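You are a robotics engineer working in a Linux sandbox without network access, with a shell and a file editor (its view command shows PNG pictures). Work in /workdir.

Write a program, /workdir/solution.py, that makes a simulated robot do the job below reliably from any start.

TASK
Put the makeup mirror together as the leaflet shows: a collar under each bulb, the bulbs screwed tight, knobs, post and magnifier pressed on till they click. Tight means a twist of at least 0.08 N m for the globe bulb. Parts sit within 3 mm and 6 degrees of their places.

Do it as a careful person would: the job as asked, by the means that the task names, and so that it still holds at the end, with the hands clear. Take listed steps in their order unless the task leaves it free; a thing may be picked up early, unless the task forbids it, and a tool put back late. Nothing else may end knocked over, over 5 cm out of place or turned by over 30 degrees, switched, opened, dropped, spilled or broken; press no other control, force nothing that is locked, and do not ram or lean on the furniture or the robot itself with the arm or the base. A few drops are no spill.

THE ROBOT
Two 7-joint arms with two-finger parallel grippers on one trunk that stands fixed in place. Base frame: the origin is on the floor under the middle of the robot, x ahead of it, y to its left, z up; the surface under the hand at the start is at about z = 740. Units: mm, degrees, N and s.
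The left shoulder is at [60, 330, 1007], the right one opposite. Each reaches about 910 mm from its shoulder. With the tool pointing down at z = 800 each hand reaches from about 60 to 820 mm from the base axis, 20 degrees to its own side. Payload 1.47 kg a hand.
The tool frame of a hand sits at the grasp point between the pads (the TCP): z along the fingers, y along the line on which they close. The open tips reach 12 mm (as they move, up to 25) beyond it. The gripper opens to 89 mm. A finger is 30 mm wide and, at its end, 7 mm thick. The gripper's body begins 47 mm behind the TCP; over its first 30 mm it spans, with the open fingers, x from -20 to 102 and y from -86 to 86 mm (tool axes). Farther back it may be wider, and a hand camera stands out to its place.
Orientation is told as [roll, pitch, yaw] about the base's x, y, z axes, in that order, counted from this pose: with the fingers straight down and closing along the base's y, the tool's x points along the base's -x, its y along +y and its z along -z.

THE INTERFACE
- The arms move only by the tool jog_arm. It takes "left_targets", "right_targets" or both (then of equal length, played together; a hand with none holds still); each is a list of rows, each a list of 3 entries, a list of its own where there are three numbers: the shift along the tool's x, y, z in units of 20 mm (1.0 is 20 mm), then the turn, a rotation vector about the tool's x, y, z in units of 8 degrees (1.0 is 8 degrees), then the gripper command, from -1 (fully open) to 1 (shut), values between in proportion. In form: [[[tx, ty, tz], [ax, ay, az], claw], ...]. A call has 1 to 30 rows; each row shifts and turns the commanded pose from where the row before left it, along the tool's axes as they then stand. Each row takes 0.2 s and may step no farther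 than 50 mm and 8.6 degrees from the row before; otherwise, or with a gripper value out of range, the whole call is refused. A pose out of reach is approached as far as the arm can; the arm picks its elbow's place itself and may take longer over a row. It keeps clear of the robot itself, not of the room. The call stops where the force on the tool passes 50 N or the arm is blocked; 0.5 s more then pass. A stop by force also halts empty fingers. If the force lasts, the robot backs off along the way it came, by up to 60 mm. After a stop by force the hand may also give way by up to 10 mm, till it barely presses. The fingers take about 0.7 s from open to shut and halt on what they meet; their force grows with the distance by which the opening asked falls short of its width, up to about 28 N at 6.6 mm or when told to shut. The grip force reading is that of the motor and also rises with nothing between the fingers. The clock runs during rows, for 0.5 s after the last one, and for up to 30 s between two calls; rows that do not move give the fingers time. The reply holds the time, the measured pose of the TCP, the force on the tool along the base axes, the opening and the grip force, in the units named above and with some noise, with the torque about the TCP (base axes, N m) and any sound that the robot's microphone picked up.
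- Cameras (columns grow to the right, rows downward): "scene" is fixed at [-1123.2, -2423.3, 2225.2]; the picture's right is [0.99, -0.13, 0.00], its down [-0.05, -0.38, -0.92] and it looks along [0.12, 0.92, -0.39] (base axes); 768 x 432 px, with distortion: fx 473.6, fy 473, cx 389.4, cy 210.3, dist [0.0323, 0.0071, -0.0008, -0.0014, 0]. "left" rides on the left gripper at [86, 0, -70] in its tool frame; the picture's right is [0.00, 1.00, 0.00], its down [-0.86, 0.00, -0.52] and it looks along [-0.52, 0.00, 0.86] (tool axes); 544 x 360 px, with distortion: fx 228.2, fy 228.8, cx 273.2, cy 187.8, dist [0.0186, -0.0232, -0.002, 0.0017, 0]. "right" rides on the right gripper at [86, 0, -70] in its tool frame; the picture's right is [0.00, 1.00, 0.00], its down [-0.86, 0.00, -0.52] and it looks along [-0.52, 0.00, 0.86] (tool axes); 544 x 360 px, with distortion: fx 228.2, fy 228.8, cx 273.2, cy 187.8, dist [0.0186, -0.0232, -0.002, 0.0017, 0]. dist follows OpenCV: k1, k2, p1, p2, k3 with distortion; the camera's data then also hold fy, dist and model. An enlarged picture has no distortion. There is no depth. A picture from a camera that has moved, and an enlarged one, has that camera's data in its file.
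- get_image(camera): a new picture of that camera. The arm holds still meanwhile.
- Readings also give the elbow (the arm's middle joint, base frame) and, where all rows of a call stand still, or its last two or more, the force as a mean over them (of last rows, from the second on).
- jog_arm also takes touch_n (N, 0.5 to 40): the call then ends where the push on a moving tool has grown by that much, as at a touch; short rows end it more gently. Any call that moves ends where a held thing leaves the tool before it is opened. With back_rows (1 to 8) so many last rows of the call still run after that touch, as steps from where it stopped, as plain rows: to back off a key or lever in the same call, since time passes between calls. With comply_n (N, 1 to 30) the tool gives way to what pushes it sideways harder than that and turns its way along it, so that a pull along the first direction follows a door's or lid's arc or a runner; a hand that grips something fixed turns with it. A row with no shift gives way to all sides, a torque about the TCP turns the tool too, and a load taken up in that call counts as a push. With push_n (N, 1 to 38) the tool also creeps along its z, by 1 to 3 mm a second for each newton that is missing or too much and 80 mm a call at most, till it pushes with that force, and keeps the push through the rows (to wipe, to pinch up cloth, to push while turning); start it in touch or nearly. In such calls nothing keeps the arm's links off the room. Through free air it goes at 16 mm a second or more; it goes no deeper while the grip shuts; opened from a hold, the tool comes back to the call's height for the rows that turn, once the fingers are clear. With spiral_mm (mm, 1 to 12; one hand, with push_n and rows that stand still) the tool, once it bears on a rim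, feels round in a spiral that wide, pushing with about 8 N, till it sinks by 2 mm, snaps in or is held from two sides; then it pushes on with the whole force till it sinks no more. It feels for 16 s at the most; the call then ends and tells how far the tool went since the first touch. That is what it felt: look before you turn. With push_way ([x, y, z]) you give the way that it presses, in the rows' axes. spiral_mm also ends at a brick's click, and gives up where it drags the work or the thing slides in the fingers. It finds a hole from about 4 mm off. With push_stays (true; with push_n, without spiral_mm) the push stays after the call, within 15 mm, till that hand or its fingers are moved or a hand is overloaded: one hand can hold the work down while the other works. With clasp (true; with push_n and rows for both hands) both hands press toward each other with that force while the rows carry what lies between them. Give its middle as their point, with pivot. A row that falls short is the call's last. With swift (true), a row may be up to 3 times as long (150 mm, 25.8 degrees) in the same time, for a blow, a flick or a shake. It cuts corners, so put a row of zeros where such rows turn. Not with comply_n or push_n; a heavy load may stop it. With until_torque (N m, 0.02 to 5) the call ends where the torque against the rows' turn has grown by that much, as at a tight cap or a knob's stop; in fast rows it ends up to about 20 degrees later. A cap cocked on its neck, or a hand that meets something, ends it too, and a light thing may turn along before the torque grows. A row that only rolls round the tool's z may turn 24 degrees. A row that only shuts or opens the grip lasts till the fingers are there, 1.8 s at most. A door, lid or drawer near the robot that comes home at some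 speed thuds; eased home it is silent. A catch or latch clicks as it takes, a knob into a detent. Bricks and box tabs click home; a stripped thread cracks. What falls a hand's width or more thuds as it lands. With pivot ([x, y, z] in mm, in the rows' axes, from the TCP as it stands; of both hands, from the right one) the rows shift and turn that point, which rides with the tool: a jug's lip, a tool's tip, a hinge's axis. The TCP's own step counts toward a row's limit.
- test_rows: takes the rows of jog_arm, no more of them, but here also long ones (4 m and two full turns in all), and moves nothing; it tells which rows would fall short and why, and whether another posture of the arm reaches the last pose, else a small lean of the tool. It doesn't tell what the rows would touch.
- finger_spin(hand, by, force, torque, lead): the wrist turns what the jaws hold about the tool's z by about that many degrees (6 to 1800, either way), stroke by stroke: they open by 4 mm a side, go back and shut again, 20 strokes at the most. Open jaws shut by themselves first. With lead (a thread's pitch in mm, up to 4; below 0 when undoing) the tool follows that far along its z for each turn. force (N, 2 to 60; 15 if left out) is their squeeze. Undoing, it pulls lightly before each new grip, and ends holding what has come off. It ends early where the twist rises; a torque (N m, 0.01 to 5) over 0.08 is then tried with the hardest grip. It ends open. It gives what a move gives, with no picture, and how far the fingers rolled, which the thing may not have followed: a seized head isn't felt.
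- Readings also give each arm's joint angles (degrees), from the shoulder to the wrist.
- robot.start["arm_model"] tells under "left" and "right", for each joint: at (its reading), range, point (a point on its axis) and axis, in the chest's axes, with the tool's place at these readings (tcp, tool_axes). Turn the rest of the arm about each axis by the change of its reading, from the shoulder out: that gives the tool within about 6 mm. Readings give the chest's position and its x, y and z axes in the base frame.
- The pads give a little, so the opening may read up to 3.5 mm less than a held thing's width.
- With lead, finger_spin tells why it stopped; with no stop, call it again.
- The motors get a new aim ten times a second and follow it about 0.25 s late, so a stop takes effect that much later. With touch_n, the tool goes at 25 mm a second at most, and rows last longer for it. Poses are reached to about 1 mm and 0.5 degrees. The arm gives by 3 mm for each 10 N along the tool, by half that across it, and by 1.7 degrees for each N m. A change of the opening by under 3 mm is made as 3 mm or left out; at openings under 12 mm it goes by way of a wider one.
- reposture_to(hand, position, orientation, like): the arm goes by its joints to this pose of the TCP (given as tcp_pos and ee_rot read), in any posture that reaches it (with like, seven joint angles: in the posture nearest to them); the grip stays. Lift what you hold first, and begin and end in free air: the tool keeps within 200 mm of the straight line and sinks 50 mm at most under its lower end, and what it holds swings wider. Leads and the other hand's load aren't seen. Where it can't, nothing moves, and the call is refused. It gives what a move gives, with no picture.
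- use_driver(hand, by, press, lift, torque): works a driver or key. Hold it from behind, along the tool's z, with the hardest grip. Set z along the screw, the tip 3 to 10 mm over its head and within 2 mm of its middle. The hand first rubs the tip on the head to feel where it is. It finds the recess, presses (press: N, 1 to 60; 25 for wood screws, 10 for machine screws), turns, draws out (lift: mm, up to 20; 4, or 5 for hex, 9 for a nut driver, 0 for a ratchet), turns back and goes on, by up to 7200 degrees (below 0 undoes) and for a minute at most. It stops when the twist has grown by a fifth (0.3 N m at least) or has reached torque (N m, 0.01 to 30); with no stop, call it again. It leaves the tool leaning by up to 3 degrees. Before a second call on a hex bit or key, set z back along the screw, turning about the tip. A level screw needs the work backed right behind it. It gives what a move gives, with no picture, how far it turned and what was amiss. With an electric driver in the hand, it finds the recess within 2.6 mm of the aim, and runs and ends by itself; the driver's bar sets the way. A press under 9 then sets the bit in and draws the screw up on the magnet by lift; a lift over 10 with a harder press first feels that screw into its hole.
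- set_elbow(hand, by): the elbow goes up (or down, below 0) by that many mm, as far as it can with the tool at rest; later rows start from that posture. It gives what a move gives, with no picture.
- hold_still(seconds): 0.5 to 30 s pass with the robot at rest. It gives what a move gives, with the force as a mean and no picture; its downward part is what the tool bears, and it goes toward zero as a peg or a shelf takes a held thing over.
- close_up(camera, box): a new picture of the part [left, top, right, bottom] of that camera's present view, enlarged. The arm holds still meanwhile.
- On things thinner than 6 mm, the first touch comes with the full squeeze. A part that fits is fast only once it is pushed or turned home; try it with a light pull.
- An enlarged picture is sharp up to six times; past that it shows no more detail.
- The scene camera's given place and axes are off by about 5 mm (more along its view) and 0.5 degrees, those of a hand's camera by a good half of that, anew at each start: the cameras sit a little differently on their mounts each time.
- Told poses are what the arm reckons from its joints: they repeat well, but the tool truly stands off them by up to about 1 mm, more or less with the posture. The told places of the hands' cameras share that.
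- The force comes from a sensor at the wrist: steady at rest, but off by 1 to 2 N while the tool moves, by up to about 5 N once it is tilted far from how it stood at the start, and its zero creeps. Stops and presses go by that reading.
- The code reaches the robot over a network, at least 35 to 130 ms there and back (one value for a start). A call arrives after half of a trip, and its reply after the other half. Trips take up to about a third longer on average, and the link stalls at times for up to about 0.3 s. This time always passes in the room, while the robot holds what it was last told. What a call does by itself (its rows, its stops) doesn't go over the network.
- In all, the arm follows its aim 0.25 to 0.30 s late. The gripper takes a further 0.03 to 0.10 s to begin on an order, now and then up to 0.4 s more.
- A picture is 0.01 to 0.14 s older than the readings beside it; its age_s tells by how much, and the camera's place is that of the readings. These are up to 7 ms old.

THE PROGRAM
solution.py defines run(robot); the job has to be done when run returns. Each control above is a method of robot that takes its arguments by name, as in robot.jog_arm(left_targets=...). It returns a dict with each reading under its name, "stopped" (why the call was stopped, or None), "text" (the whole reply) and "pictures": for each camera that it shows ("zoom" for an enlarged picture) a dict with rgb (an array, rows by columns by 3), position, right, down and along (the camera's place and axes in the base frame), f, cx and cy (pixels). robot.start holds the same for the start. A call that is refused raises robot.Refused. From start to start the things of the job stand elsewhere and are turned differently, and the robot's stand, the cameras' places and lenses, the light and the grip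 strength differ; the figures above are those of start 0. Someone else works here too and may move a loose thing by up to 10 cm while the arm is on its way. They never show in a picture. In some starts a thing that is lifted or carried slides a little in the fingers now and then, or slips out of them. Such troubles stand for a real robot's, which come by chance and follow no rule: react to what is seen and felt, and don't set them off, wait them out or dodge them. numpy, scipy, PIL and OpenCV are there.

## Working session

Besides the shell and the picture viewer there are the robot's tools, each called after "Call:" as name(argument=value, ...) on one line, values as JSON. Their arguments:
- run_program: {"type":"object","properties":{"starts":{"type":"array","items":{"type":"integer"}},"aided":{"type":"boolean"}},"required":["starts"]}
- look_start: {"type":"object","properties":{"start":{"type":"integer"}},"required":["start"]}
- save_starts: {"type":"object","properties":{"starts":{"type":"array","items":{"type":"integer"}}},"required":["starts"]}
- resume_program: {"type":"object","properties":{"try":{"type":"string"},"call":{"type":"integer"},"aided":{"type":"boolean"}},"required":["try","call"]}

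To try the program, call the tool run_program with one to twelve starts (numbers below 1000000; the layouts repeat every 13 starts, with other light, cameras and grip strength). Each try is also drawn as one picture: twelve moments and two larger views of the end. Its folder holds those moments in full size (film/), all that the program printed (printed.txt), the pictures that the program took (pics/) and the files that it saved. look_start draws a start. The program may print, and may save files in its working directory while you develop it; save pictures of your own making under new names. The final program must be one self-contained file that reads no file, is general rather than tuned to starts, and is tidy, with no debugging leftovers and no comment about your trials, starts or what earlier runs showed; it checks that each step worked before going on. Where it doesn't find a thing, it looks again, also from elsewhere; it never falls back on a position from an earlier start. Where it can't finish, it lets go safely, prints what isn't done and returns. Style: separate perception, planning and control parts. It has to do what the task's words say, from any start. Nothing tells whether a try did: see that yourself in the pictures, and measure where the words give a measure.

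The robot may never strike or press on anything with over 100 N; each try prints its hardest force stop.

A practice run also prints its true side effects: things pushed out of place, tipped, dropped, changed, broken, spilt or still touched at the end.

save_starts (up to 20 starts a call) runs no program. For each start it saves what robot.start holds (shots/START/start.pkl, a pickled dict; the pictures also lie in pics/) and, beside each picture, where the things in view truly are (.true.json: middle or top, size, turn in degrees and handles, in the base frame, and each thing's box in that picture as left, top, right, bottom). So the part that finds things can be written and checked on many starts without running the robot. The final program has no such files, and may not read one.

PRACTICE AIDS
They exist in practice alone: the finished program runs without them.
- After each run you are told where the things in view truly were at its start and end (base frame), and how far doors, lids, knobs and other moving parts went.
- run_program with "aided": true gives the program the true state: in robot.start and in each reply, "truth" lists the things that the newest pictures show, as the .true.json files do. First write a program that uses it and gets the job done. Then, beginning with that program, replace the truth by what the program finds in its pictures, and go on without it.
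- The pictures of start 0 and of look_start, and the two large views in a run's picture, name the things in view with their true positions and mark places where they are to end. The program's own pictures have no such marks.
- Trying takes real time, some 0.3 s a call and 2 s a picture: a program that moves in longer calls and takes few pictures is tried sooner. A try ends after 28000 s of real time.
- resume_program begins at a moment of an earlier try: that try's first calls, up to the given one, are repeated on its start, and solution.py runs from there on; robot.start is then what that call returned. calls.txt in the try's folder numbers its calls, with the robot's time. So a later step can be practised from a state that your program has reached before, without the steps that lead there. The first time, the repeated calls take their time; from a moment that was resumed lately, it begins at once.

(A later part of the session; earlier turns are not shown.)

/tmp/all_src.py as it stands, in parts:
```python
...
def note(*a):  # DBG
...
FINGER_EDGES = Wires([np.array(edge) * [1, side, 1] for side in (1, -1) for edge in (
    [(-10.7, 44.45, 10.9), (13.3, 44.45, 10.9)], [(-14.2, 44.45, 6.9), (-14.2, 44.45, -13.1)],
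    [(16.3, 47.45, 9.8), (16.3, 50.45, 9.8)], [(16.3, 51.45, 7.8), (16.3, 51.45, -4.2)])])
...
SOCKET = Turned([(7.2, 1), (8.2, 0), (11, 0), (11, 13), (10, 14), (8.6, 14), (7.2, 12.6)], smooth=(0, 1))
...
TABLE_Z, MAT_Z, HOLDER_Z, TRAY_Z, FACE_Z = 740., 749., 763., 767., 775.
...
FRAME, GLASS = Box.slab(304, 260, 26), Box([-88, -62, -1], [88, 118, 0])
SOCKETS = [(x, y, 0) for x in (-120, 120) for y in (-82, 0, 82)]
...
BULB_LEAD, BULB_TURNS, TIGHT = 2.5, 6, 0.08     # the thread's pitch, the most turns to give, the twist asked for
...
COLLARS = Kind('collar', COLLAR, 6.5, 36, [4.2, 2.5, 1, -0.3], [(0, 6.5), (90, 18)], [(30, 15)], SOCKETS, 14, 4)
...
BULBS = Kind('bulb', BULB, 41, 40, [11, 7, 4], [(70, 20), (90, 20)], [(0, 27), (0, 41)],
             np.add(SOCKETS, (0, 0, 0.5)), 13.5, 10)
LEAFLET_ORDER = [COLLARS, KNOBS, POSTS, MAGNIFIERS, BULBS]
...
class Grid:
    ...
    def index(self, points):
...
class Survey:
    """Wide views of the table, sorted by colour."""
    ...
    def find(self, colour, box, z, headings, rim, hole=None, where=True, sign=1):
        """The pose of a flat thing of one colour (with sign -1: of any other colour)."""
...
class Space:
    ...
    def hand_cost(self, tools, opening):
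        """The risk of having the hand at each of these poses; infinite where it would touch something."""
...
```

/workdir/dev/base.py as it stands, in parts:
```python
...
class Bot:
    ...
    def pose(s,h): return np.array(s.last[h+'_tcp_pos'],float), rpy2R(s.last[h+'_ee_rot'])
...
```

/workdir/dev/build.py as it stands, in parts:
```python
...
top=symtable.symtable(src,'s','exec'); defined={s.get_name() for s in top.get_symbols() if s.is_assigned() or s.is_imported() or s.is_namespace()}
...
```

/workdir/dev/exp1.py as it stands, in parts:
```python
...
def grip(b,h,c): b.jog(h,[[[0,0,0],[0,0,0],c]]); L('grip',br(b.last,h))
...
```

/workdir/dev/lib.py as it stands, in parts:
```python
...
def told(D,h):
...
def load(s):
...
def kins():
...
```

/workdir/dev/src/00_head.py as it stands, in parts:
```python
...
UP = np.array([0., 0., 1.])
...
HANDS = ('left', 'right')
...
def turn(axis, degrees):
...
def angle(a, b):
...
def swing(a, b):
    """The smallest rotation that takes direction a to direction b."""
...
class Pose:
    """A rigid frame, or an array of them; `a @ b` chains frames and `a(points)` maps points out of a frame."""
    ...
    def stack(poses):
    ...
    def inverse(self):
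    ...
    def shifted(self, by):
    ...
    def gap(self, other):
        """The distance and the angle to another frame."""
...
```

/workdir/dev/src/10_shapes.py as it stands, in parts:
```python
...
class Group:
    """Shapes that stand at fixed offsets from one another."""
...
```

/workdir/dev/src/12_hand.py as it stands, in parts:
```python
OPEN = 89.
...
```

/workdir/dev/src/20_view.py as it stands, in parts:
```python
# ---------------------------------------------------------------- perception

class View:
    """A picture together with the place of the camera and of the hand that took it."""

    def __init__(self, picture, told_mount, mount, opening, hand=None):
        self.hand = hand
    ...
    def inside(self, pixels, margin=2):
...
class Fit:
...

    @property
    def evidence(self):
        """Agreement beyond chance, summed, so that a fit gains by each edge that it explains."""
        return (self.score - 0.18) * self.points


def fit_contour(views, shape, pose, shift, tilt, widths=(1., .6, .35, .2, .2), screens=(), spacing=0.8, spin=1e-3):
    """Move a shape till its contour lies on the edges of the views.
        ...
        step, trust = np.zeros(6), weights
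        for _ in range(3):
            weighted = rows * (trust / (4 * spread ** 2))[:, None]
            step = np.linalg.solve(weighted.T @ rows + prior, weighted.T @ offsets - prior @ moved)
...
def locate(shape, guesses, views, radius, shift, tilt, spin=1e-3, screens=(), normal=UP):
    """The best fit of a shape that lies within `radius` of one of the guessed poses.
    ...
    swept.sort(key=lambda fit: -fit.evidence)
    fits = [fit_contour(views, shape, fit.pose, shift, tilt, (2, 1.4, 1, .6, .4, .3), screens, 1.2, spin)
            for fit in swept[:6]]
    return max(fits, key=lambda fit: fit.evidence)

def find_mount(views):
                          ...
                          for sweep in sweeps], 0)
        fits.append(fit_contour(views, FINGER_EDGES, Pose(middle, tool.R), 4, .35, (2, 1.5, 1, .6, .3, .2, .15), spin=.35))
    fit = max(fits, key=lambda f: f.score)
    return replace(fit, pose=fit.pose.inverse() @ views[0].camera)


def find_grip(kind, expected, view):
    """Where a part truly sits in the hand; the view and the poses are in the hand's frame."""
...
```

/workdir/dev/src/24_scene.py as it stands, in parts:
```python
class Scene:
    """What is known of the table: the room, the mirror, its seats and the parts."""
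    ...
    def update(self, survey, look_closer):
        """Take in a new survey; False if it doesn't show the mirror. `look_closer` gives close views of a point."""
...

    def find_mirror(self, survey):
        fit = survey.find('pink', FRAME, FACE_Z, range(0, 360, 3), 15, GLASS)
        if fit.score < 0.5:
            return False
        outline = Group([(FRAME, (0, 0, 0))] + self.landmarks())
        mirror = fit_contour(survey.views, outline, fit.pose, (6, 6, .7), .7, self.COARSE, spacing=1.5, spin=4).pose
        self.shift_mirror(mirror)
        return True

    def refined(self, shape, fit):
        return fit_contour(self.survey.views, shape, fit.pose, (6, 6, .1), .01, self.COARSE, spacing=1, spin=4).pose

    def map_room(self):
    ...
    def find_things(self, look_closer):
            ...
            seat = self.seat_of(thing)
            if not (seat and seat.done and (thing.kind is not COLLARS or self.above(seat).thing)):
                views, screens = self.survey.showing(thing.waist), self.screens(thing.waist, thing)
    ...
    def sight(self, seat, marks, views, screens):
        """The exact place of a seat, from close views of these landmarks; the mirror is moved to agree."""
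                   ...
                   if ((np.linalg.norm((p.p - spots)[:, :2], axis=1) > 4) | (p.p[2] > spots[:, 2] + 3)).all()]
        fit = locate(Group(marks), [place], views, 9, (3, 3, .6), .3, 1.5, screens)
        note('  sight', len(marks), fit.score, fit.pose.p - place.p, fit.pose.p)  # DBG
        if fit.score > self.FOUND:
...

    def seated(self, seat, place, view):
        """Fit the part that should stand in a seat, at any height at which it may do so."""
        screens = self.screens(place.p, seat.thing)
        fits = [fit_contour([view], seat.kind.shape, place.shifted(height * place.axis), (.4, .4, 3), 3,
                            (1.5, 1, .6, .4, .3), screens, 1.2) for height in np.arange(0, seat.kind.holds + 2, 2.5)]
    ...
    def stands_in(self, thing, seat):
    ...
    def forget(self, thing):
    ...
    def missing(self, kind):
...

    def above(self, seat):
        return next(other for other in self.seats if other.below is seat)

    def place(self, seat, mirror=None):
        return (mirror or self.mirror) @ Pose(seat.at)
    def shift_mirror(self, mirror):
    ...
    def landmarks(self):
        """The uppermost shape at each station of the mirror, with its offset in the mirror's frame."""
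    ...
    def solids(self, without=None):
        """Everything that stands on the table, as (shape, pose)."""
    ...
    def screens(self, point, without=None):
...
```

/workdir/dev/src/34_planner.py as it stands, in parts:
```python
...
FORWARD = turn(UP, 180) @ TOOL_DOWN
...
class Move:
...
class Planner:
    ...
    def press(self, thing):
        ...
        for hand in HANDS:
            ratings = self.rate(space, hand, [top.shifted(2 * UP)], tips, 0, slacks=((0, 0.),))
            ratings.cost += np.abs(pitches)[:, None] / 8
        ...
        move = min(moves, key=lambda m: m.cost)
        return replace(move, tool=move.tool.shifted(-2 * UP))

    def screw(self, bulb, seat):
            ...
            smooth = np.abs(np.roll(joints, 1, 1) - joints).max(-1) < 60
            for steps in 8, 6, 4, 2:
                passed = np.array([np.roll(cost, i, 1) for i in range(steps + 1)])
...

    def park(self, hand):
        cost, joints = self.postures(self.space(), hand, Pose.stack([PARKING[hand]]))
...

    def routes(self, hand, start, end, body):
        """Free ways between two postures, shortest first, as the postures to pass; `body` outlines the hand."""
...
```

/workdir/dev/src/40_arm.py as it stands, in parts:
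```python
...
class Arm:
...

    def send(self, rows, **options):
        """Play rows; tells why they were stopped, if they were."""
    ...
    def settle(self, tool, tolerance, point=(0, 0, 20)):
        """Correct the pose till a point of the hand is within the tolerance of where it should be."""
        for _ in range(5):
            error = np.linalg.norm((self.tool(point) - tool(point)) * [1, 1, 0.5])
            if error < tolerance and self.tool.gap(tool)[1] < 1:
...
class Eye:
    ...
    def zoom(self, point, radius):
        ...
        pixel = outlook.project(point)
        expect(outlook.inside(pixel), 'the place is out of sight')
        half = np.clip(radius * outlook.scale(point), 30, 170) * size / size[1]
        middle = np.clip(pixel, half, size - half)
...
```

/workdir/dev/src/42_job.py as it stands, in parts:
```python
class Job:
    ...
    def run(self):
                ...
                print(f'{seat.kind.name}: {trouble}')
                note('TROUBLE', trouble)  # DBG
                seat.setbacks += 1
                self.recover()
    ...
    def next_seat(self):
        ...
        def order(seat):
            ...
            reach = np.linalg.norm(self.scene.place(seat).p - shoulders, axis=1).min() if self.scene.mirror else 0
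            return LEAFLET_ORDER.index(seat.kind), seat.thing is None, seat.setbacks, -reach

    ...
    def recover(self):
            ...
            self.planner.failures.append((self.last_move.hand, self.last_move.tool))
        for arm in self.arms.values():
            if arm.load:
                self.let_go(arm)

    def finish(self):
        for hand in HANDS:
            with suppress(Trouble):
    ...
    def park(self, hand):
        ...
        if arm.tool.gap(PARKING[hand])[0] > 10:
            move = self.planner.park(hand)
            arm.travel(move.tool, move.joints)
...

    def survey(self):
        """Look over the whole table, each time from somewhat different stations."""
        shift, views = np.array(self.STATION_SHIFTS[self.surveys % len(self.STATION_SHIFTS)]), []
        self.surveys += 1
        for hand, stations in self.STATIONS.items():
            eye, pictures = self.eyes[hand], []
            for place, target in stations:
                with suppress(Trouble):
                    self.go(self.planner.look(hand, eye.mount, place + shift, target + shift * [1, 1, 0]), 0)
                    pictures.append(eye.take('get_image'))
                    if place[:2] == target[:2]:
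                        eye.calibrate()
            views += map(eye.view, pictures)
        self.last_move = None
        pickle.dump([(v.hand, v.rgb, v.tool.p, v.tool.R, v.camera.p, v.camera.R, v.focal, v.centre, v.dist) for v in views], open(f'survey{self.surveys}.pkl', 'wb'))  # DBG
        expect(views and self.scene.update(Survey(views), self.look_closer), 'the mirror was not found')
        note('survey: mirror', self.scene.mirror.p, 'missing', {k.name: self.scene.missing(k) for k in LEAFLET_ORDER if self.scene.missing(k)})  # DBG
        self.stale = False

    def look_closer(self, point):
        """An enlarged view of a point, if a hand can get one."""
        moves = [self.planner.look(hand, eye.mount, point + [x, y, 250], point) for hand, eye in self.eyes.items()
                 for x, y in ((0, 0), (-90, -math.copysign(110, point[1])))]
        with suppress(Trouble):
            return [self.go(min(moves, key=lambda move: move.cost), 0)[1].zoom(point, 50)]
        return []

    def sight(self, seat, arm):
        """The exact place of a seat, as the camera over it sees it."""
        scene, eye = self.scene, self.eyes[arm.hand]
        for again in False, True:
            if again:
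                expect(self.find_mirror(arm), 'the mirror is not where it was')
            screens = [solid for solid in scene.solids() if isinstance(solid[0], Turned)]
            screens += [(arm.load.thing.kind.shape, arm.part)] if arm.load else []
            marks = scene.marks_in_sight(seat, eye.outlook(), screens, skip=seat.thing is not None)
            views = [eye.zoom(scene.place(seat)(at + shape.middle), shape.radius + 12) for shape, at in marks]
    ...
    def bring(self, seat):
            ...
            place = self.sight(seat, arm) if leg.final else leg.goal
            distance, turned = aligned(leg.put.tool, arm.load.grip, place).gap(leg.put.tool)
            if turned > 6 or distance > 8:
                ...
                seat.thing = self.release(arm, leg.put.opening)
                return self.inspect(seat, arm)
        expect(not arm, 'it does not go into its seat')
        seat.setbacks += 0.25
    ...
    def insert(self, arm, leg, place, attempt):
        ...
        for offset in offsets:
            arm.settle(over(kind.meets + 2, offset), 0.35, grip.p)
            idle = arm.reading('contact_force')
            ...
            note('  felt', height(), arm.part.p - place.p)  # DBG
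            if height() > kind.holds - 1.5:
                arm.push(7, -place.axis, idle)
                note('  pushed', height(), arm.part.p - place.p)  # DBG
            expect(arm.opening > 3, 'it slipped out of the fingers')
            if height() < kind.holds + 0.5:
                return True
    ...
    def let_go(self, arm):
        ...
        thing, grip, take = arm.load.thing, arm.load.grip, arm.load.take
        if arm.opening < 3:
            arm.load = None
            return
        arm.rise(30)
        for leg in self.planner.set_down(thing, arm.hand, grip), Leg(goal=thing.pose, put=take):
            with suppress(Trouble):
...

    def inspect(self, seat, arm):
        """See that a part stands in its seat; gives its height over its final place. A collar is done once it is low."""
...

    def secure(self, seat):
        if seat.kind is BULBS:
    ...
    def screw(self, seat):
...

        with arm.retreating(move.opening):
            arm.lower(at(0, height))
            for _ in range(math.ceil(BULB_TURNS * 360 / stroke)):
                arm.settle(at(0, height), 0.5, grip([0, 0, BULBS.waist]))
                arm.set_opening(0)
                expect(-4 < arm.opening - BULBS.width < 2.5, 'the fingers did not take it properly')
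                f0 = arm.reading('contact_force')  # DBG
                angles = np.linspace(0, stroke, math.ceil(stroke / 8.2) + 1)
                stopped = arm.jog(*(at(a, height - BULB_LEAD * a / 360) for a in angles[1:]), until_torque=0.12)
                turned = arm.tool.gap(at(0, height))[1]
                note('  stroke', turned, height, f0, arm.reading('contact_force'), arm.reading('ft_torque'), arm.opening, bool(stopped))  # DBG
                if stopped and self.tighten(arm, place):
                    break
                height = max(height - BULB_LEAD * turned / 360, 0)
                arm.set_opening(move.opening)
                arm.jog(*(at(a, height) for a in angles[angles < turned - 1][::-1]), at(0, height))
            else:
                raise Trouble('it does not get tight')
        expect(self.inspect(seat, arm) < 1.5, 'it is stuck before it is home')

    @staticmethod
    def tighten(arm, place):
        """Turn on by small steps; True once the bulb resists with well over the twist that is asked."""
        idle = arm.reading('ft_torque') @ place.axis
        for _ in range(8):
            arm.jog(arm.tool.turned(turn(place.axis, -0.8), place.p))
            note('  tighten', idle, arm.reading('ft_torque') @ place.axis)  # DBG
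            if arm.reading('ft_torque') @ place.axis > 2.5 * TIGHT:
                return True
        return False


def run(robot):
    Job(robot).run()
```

```bash
cd /workdir; rm -f runs/013_start3/survey{4..29}.pkl; cat > dev/ed.py <<'E'
import os
os.chdir('/workdir/dev/src')
def sub(f,a,b,n=1):
    s=open(f).read(); assert a in s,(f,a); open(f,'w').write(s.replace(a,b,n))
def between(f,a,b,new):
    s=open(f).read(); i=s.index(a); j=s.index(b,i) if b else len(s); open(f,'w').write(s[:i]+new+s[j:])
E
python3 - <<'E'
exec(open('/workdir/dev/ed.py').read())
sub('20_view.py','''        fits.append(fit_contour(views, FINGER_EDGES, Pose(middle, tool.R), 4, .35, (2, 1.5, 1, .6, .3, .2, .15), spin=.35))
''','''        fits.append(fit_contour(views, FINGER_EDGES, Pose(middle, tool.R), 4, .35, (2, 1.5, 1, .6, .3, .2, .15),
                                spin=.35))
''')
sub('20_view.py','''def find_grip(''','''def true_mount(views, socket):
    """The camera's place on the hand, tilted so that a socket stays put in views between which the hand was spun."""
    mount = views[0].tool.inverse() @ views[0].camera
    fits = [locate(SOCKET, [socket], [view], 8, (3, 3, .05), .1) for view in views]
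    rows = np.vstack([np.c_[np.eye(2), view.tool.R[:2, :2]] for view in views])
    seen = np.concatenate([fit.pose.p[:2] for fit in fits])
    solution = np.linalg.lstsq(rows, seen, rcond=None)[0]
    depth = views[0].tool.inverse()(socket(SOCKET.middle))[2]
    note('true_mount', [round(f.score, 2) for f in fits], solution, depth, rows @ solution - seen)  # DBG
    if min(fit.score for fit in fits) < 0.35 or np.abs(rows @ solution - seen).max() > 1:
        return mount
    return mount.turned(swing([*solution[2:], depth], UP), np.zeros(3))


def find_grip(''')
between('24_scene.py','    def find_mirror(self','    def refined(','''    def find_mirror(self, survey):
        """Move the mirror to where a survey shows it; False if it doesn't."""
        rough = survey.find('pink', FRAME, FACE_Z, range(0, 360, 3), 15, GLASS)
        outline = Group([(FRAME, (0, 0, 0))] + self.landmarks())
        fit = fit_contour(survey.views, outline, rough.pose, (6, 6, .7), .7, self.COARSE, spacing=1.5, spin=4)
        note('find_mirror', rough.score, fit.score, fit.pose.p)  # DBG
        if rough.score < 0.2 or fit.score < 0.3:
            return False
        self.shift_mirror(fit.pose)
        return True

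''')
sub('24_scene.py','''            if not (seat and seat.done and (thing.kind is not COLLARS or self.above(seat).thing)):''','''            if not (seat and seat.done):''')
between('24_scene.py','    def above(self','    def place(','')
sub('24_scene.py','''        fit = locate(Group(marks), [place], views, 9, (3, 3, .6), .3, 1.5, screens)
''','''        fit = fit_contour(views, Group(marks), place, (3, 3, .6), .3, NARROWING, screens, 1.2, 1.5)
        for i in range(len(views)):
            other = locate(Group(marks), [place], views[i:] + views[:i], 9, (3, 3, .6), .3, 1.5, screens)
            fit = max(fit, other, key=lambda f: f.evidence)
''')
sub('20_view.py','''    fits = [fit_contour(views, shape, fit.pose, shift, tilt, (2, 1.4, 1, .6, .4, .3), screens, 1.2, spin)
            for fit in swept[:6]]
''','''    fits = [fit_contour(views, shape, fit.pose, shift, tilt, NARROWING, screens, 1.2, spin) for fit in swept[:6]]
''')
sub('20_view.py','''perception

class View:''','''perception

NARROWING = (2, 1.4, 1, .6, .4, .3)     # how far from a contour its edges are sought, round after round


class View:''')
sub('24_scene.py','''    def seated(self, seat, place, view):''','''    def seated(self, seat, place, view, held):''')
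sub('24_scene.py','''        screens = self.screens(place.p, seat.thing)
''','''        screens = self.screens(place.p, seat.thing) + held
''')
sub('34_planner.py','[top.shifted(2 * UP)]','[top.shifted(4 * UP)]')
sub('34_planner.py','move.tool.shifted(-2 * UP)','move.tool.shifted(-4 * UP)')
sub('34_planner.py','for steps in 8, 6, 4, 2:','for steps in 11, 8, 6, 4, 2:')
between('34_planner.py','    def park(self','    def routes(','''    def reach(self, hand, tool):
        """The move that brings the open hand to a pose in free air."""
        tools, space = Pose.stack([tool]), self.space()
        cost, joints = self.postures(space, hand, tools)
        return Move(hand, tool, joints[0], OPEN, cost[0] + space.hand_cost(tools, OPEN)[0])

''')
sub('40_arm.py','''        expect(outlook.inside(pixel), 'the place is out of sight')
''','')
sub('40_arm.py','''        for _ in range(5):
            error''','''        for _ in range(3):
            error''')
sub('40_arm.py','''    def send(self''','''    @property
    def held(self):
        """What the hand holds, as a list of (shape, pose)."""
        return [(self.load.thing.kind.shape, self.part)] if self.load else []

    def send(self''')
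J='42_job.py'
sub(J,'''                note('TROUBLE', trouble)  # DBG
''','''                note('TROUBLE', trouble); self.nt = getattr(self, 'nt', 0) + 1  # DBG
                if self.nt >= 6 or time.time() - _T0 > 3300: print('DEV STOP'); return  # DBG
''')
sub(J,'seat.thing is None, seat.setbacks, -reach','seat.thing is None, int(seat.setbacks), -reach')
sub(J,'''        for arm in self.arms.values():
            if arm.load:
                self.let_go(arm)
''','''        for arm in self.arms.values():
            if arm.tool.p[2] < FACE_Z + 100:
                arm.rise(40)
            if arm.load:
                self.let_go(arm)
''')
sub(J,'move = self.planner.park(hand)','move = self.planner.reach(hand, PARKING[hand])')
between(J,'    def survey(self','    def look_closer','''    def survey(self):
        """Look over the whole table, each time from somewhat different stations."""
        shift, pictures = np.array(self.STATION_SHIFTS[self.surveys % len(self.STATION_SHIFTS)]), []
        self.surveys += 1
        for hand, stations in self.STATIONS.items():
            eye = self.eyes[hand]
            for place, target in stations:
                with suppress(Trouble):
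                    self.go(self.planner.look(hand, eye.mount, place + shift, target + shift * [1, 1, 0]), 0)
                    pictures.append((eye, eye.take('get_image')))
                    eye.calibrate()
        expect(pictures, 'the hands cannot look over the table')
        if not self.scene.mirror and self.scene.find_mirror(Survey([eye.view(picture) for eye, picture in pictures])):
            for hand in HANDS:
                with suppress(Trouble):
                    self.true_up(hand)
        survey = Survey([eye.view(picture) for eye, picture in pictures])
        pickle.dump([(v.hand, v.rgb, v.tool.p, v.tool.R, v.camera.p, v.camera.R, v.focal, v.centre, v.dist) for v in survey.views], open(f'survey{self.surveys}.pkl', 'wb'))  # DBG
        pickle.dump({h: (e.told.p, e.told.R, e.mount.p, e.mount.R) for h, e in self.eyes.items()}, open('mounts.pkl', 'wb'))  # DBG
        expect(self.scene.update(survey, self.look_closer), 'the mirror was not found')
        note('survey: mirror', self.scene.mirror.p, 'missing', {k.name: self.scene.missing(k) for k in LEAFLET_ORDER if self.scene.missing(k)})  # DBG
        self.stale = False

    def true_up(self, hand):
        """Refine the tilt of a hand's camera by spinning the hand over the nearest socket."""
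        shoulder, eye, views = self.planner.kinematics[hand].shoulder, self.eyes[hand], []
        socket = min((self.scene.mirror @ Pose(at) for at in SOCKETS), key=lambda s: np.linalg.norm(s.p - shoulder))
        for heading in -80, 0, 80:
            self.go(self.planner.reach(hand, Pose(socket.p + 190 * UP, turn(UP, heading) @ FORWARD)), 0)
            views.append(eye.zoom(socket(SOCKET.middle), 25))
        eye.mount = true_mount(views, socket)

''')
sub(J,'''            screens = [solid for solid in scene.solids() if isinstance(solid[0], Turned)]
            screens += [(arm.load.thing.kind.shape, arm.part)] if arm.load else []
''','''            screens = [solid for solid in scene.solids() if isinstance(solid[0], Turned)] + arm.held
''')
sub(J,'''            distance, turned = aligned(leg.put.tool''','''            if leg.final and seat.kind is BULBS:
                self.inspect(seat.below, arm, place @ Pose(seat.below.at - seat.at))
            distance, turned = aligned(leg.put.tool''')
sub(J,'''                return self.inspect(seat, arm)
''','''                height = self.inspect(seat, arm)
                seat.done = seat.kind is COLLARS and height < 1.5
                return None
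''')
between(J,'    def inspect(self','    def secure(','''    def inspect(self, seat, arm, place=None):
        """See that a part stands in its seat, unless it is hidden; gives its height over its final place."""
        scene, thing = self.scene, seat.thing
        place = place or self.sight(seat, arm)
        fit = scene.seated(seat, place, self.eyes[arm.hand].zoom(thing.waist, seat.kind.shape.radius + 20), arm.held)
        local = place.inverse() @ fit.pose
        note('  inspect', seat.kind.name, fit.score, fit.share, local.p, angle(local.axis, UP))  # DBG
        if fit.share > 0.25:
            thing.pose = scene.place(seat) @ local
            if fit.score < Scene.FOUND or not scene.stands_in(thing, seat):
                scene.forget(thing)
                raise Trouble(f'the {seat.kind.name} does not stand in its seat')
        return scene.place(seat).inverse()(thing.pose.p)[2]

''')
sub(J,'offset), 0.35, grip.p)','offset), 0.6, grip.p)')
sub(J,'''            if height() > kind.holds - 1.5:
                arm.push(7, -place.axis, idle)
                note('  pushed', height(), arm.part.p - place.p)  # DBG
''','''            before = np.inf
            while kind.holds - 0.5 < height() < before - 0.7:
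                before = height()
                arm.push(7, -place.axis, idle)
                note('  pushed', height(), arm.part.p - place.p)  # DBG
''')
sub(J,"if height() < kind.holds + 0.5:","if height() < kind.holds + 1:")
sub(J,'''        if arm.opening < 3:
            arm.load = None
            return
        arm.rise(30)
''','''        arm.stay(2)
        if arm.opening < 3:
            arm.load = None
            return None
''')
between(J,'        with arm.retreating(move.opening):','def run(robot)','''        with arm.retreating(move.opening):
            arm.lower(at(0, height))
            for _ in range(math.ceil(BULB_TURNS * 360 / stroke)):
                arm.settle(at(0, height), 0.7, grip([0, 0, BULBS.waist]))
                idle = arm.reading('ft_torque')
                arm.set_opening(0)
                expect(-4 < arm.opening - BULBS.width < 2.5, 'the fingers did not take it properly')
                f0 = arm.reading('contact_force')  # DBG
                angles = np.linspace(0, stroke, math.ceil(stroke / 7.6) + 1)
                stopped = arm.jog(*(at(a, height - BULB_LEAD * a / 360) for a in angles[1:]), until_torque=1.2 * TIGHT)
                turned = arm.tool.gap(at(0, height))[1]
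                note('  stroke', turned, height, f0, arm.reading('contact_force'), arm.reading('ft_torque') - idle, arm.opening, bool(stopped))  # DBG
                if stopped and self.tighten(arm, place, idle):
                    break
                height = max(height - BULB_LEAD * turned / 360, 0)
                arm.set_opening(move.opening)
                arm.jog(*(at(a, height) for a in angles[1:][angles[1:] < turned - 1][::-1]), at(0, height))
            else:
                raise Trouble('it does not get tight')
        expect(self.inspect(seat, arm) < 2.2, 'it is stuck before it is home')

    @staticmethod
    def tighten(arm, place, idle):
        """Turn on degree by degree; True once the bulb resists with well over the twist that is asked for."""
        for step in range(35):
            arm.jog(arm.tool.turned(turn(place.axis, -1), place.p))
            twist = (arm.reading('ft_torque') - idle) @ place.axis
            note('  tighten', twist, arm.reading('contact_force'))  # DBG
            if twist > 3 * TIGHT or (step > 1 and twist < TIGHT / 2):
                break
        return twist > 3 * TIGHT


''')
E
python3 dev/build.py; cat >> dev/lib.py <<'E'
def survey_of(run,n=1):
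    vs=[]
    for h,rgb,tp,tR,cp,cR,f,c,d in pickle.load(open(f'/workdir/runs/{run}/survey{n}.pkl','rb')):
        m=Pose(tp,tR).inverse()@Pose(cp,cR)
        vs.append(View(dict(rgb=rgb,position=cp,right=cR[:,0],down=cR[:,1],along=cR[:,2],f=f[0],fy=f[1],cx=c[0],cy=c[1],dist=d),m,m,89,h))
    return Survey(vs)
E
python3 - <<'E'
exec(open('/workdir/dev/lib.py').read())
os.chdir('/tmp'); open('log.txt','w')
S=survey_of('013_start3'); C=Scene(); t=time.time(); print(C.find_mirror(S),time.time()-t); print(open('log.txt').read())
P=Planner(C,kins())
for h in HANDS:
    s=min((C.mirror@Pose(at) for at in SOCKETS),key=lambda s:np.linalg.norm(s.p-P.kinematics[h].shoulder))
    print([ (round(P.reach(h,Pose(s.p+190*UP,turn(UP,a)@FORWARD)).cost,1)) for a in (-80,0,80)],P.reach(h,PARKING[h]).cost)
E
```

```text
2016 lines
undefined set() unused {'SHAFT', 'os'}
unused methods ['sees']
long [898, 1299, 1369, 1658]
True 3.171956777572632
[   4] find_mirror 0.83656305 0.36 [613.79 -61.76 774.87]

[np.float64(0.1), np.float64(0.1), np.float64(0.1)] 0.012573747870940129
[np.float64(0.2), np.float64(0.2), np.float64(0.2)] 0.003211401958086415
```

```bash
cd /workdir; python3 - <<'E'
exec(open('/workdir/dev/ed.py').read())
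sub('24_scene.py','fit.score < 0.3:\n            return False','fit.score < 0.15:\n            return False')
E
python3 dev/build.py
```

```text
2016 lines
undefined set() unused {'SHAFT', 'os'}
unused methods ['sees']
long [898, 1299, 1369, 1658]
```

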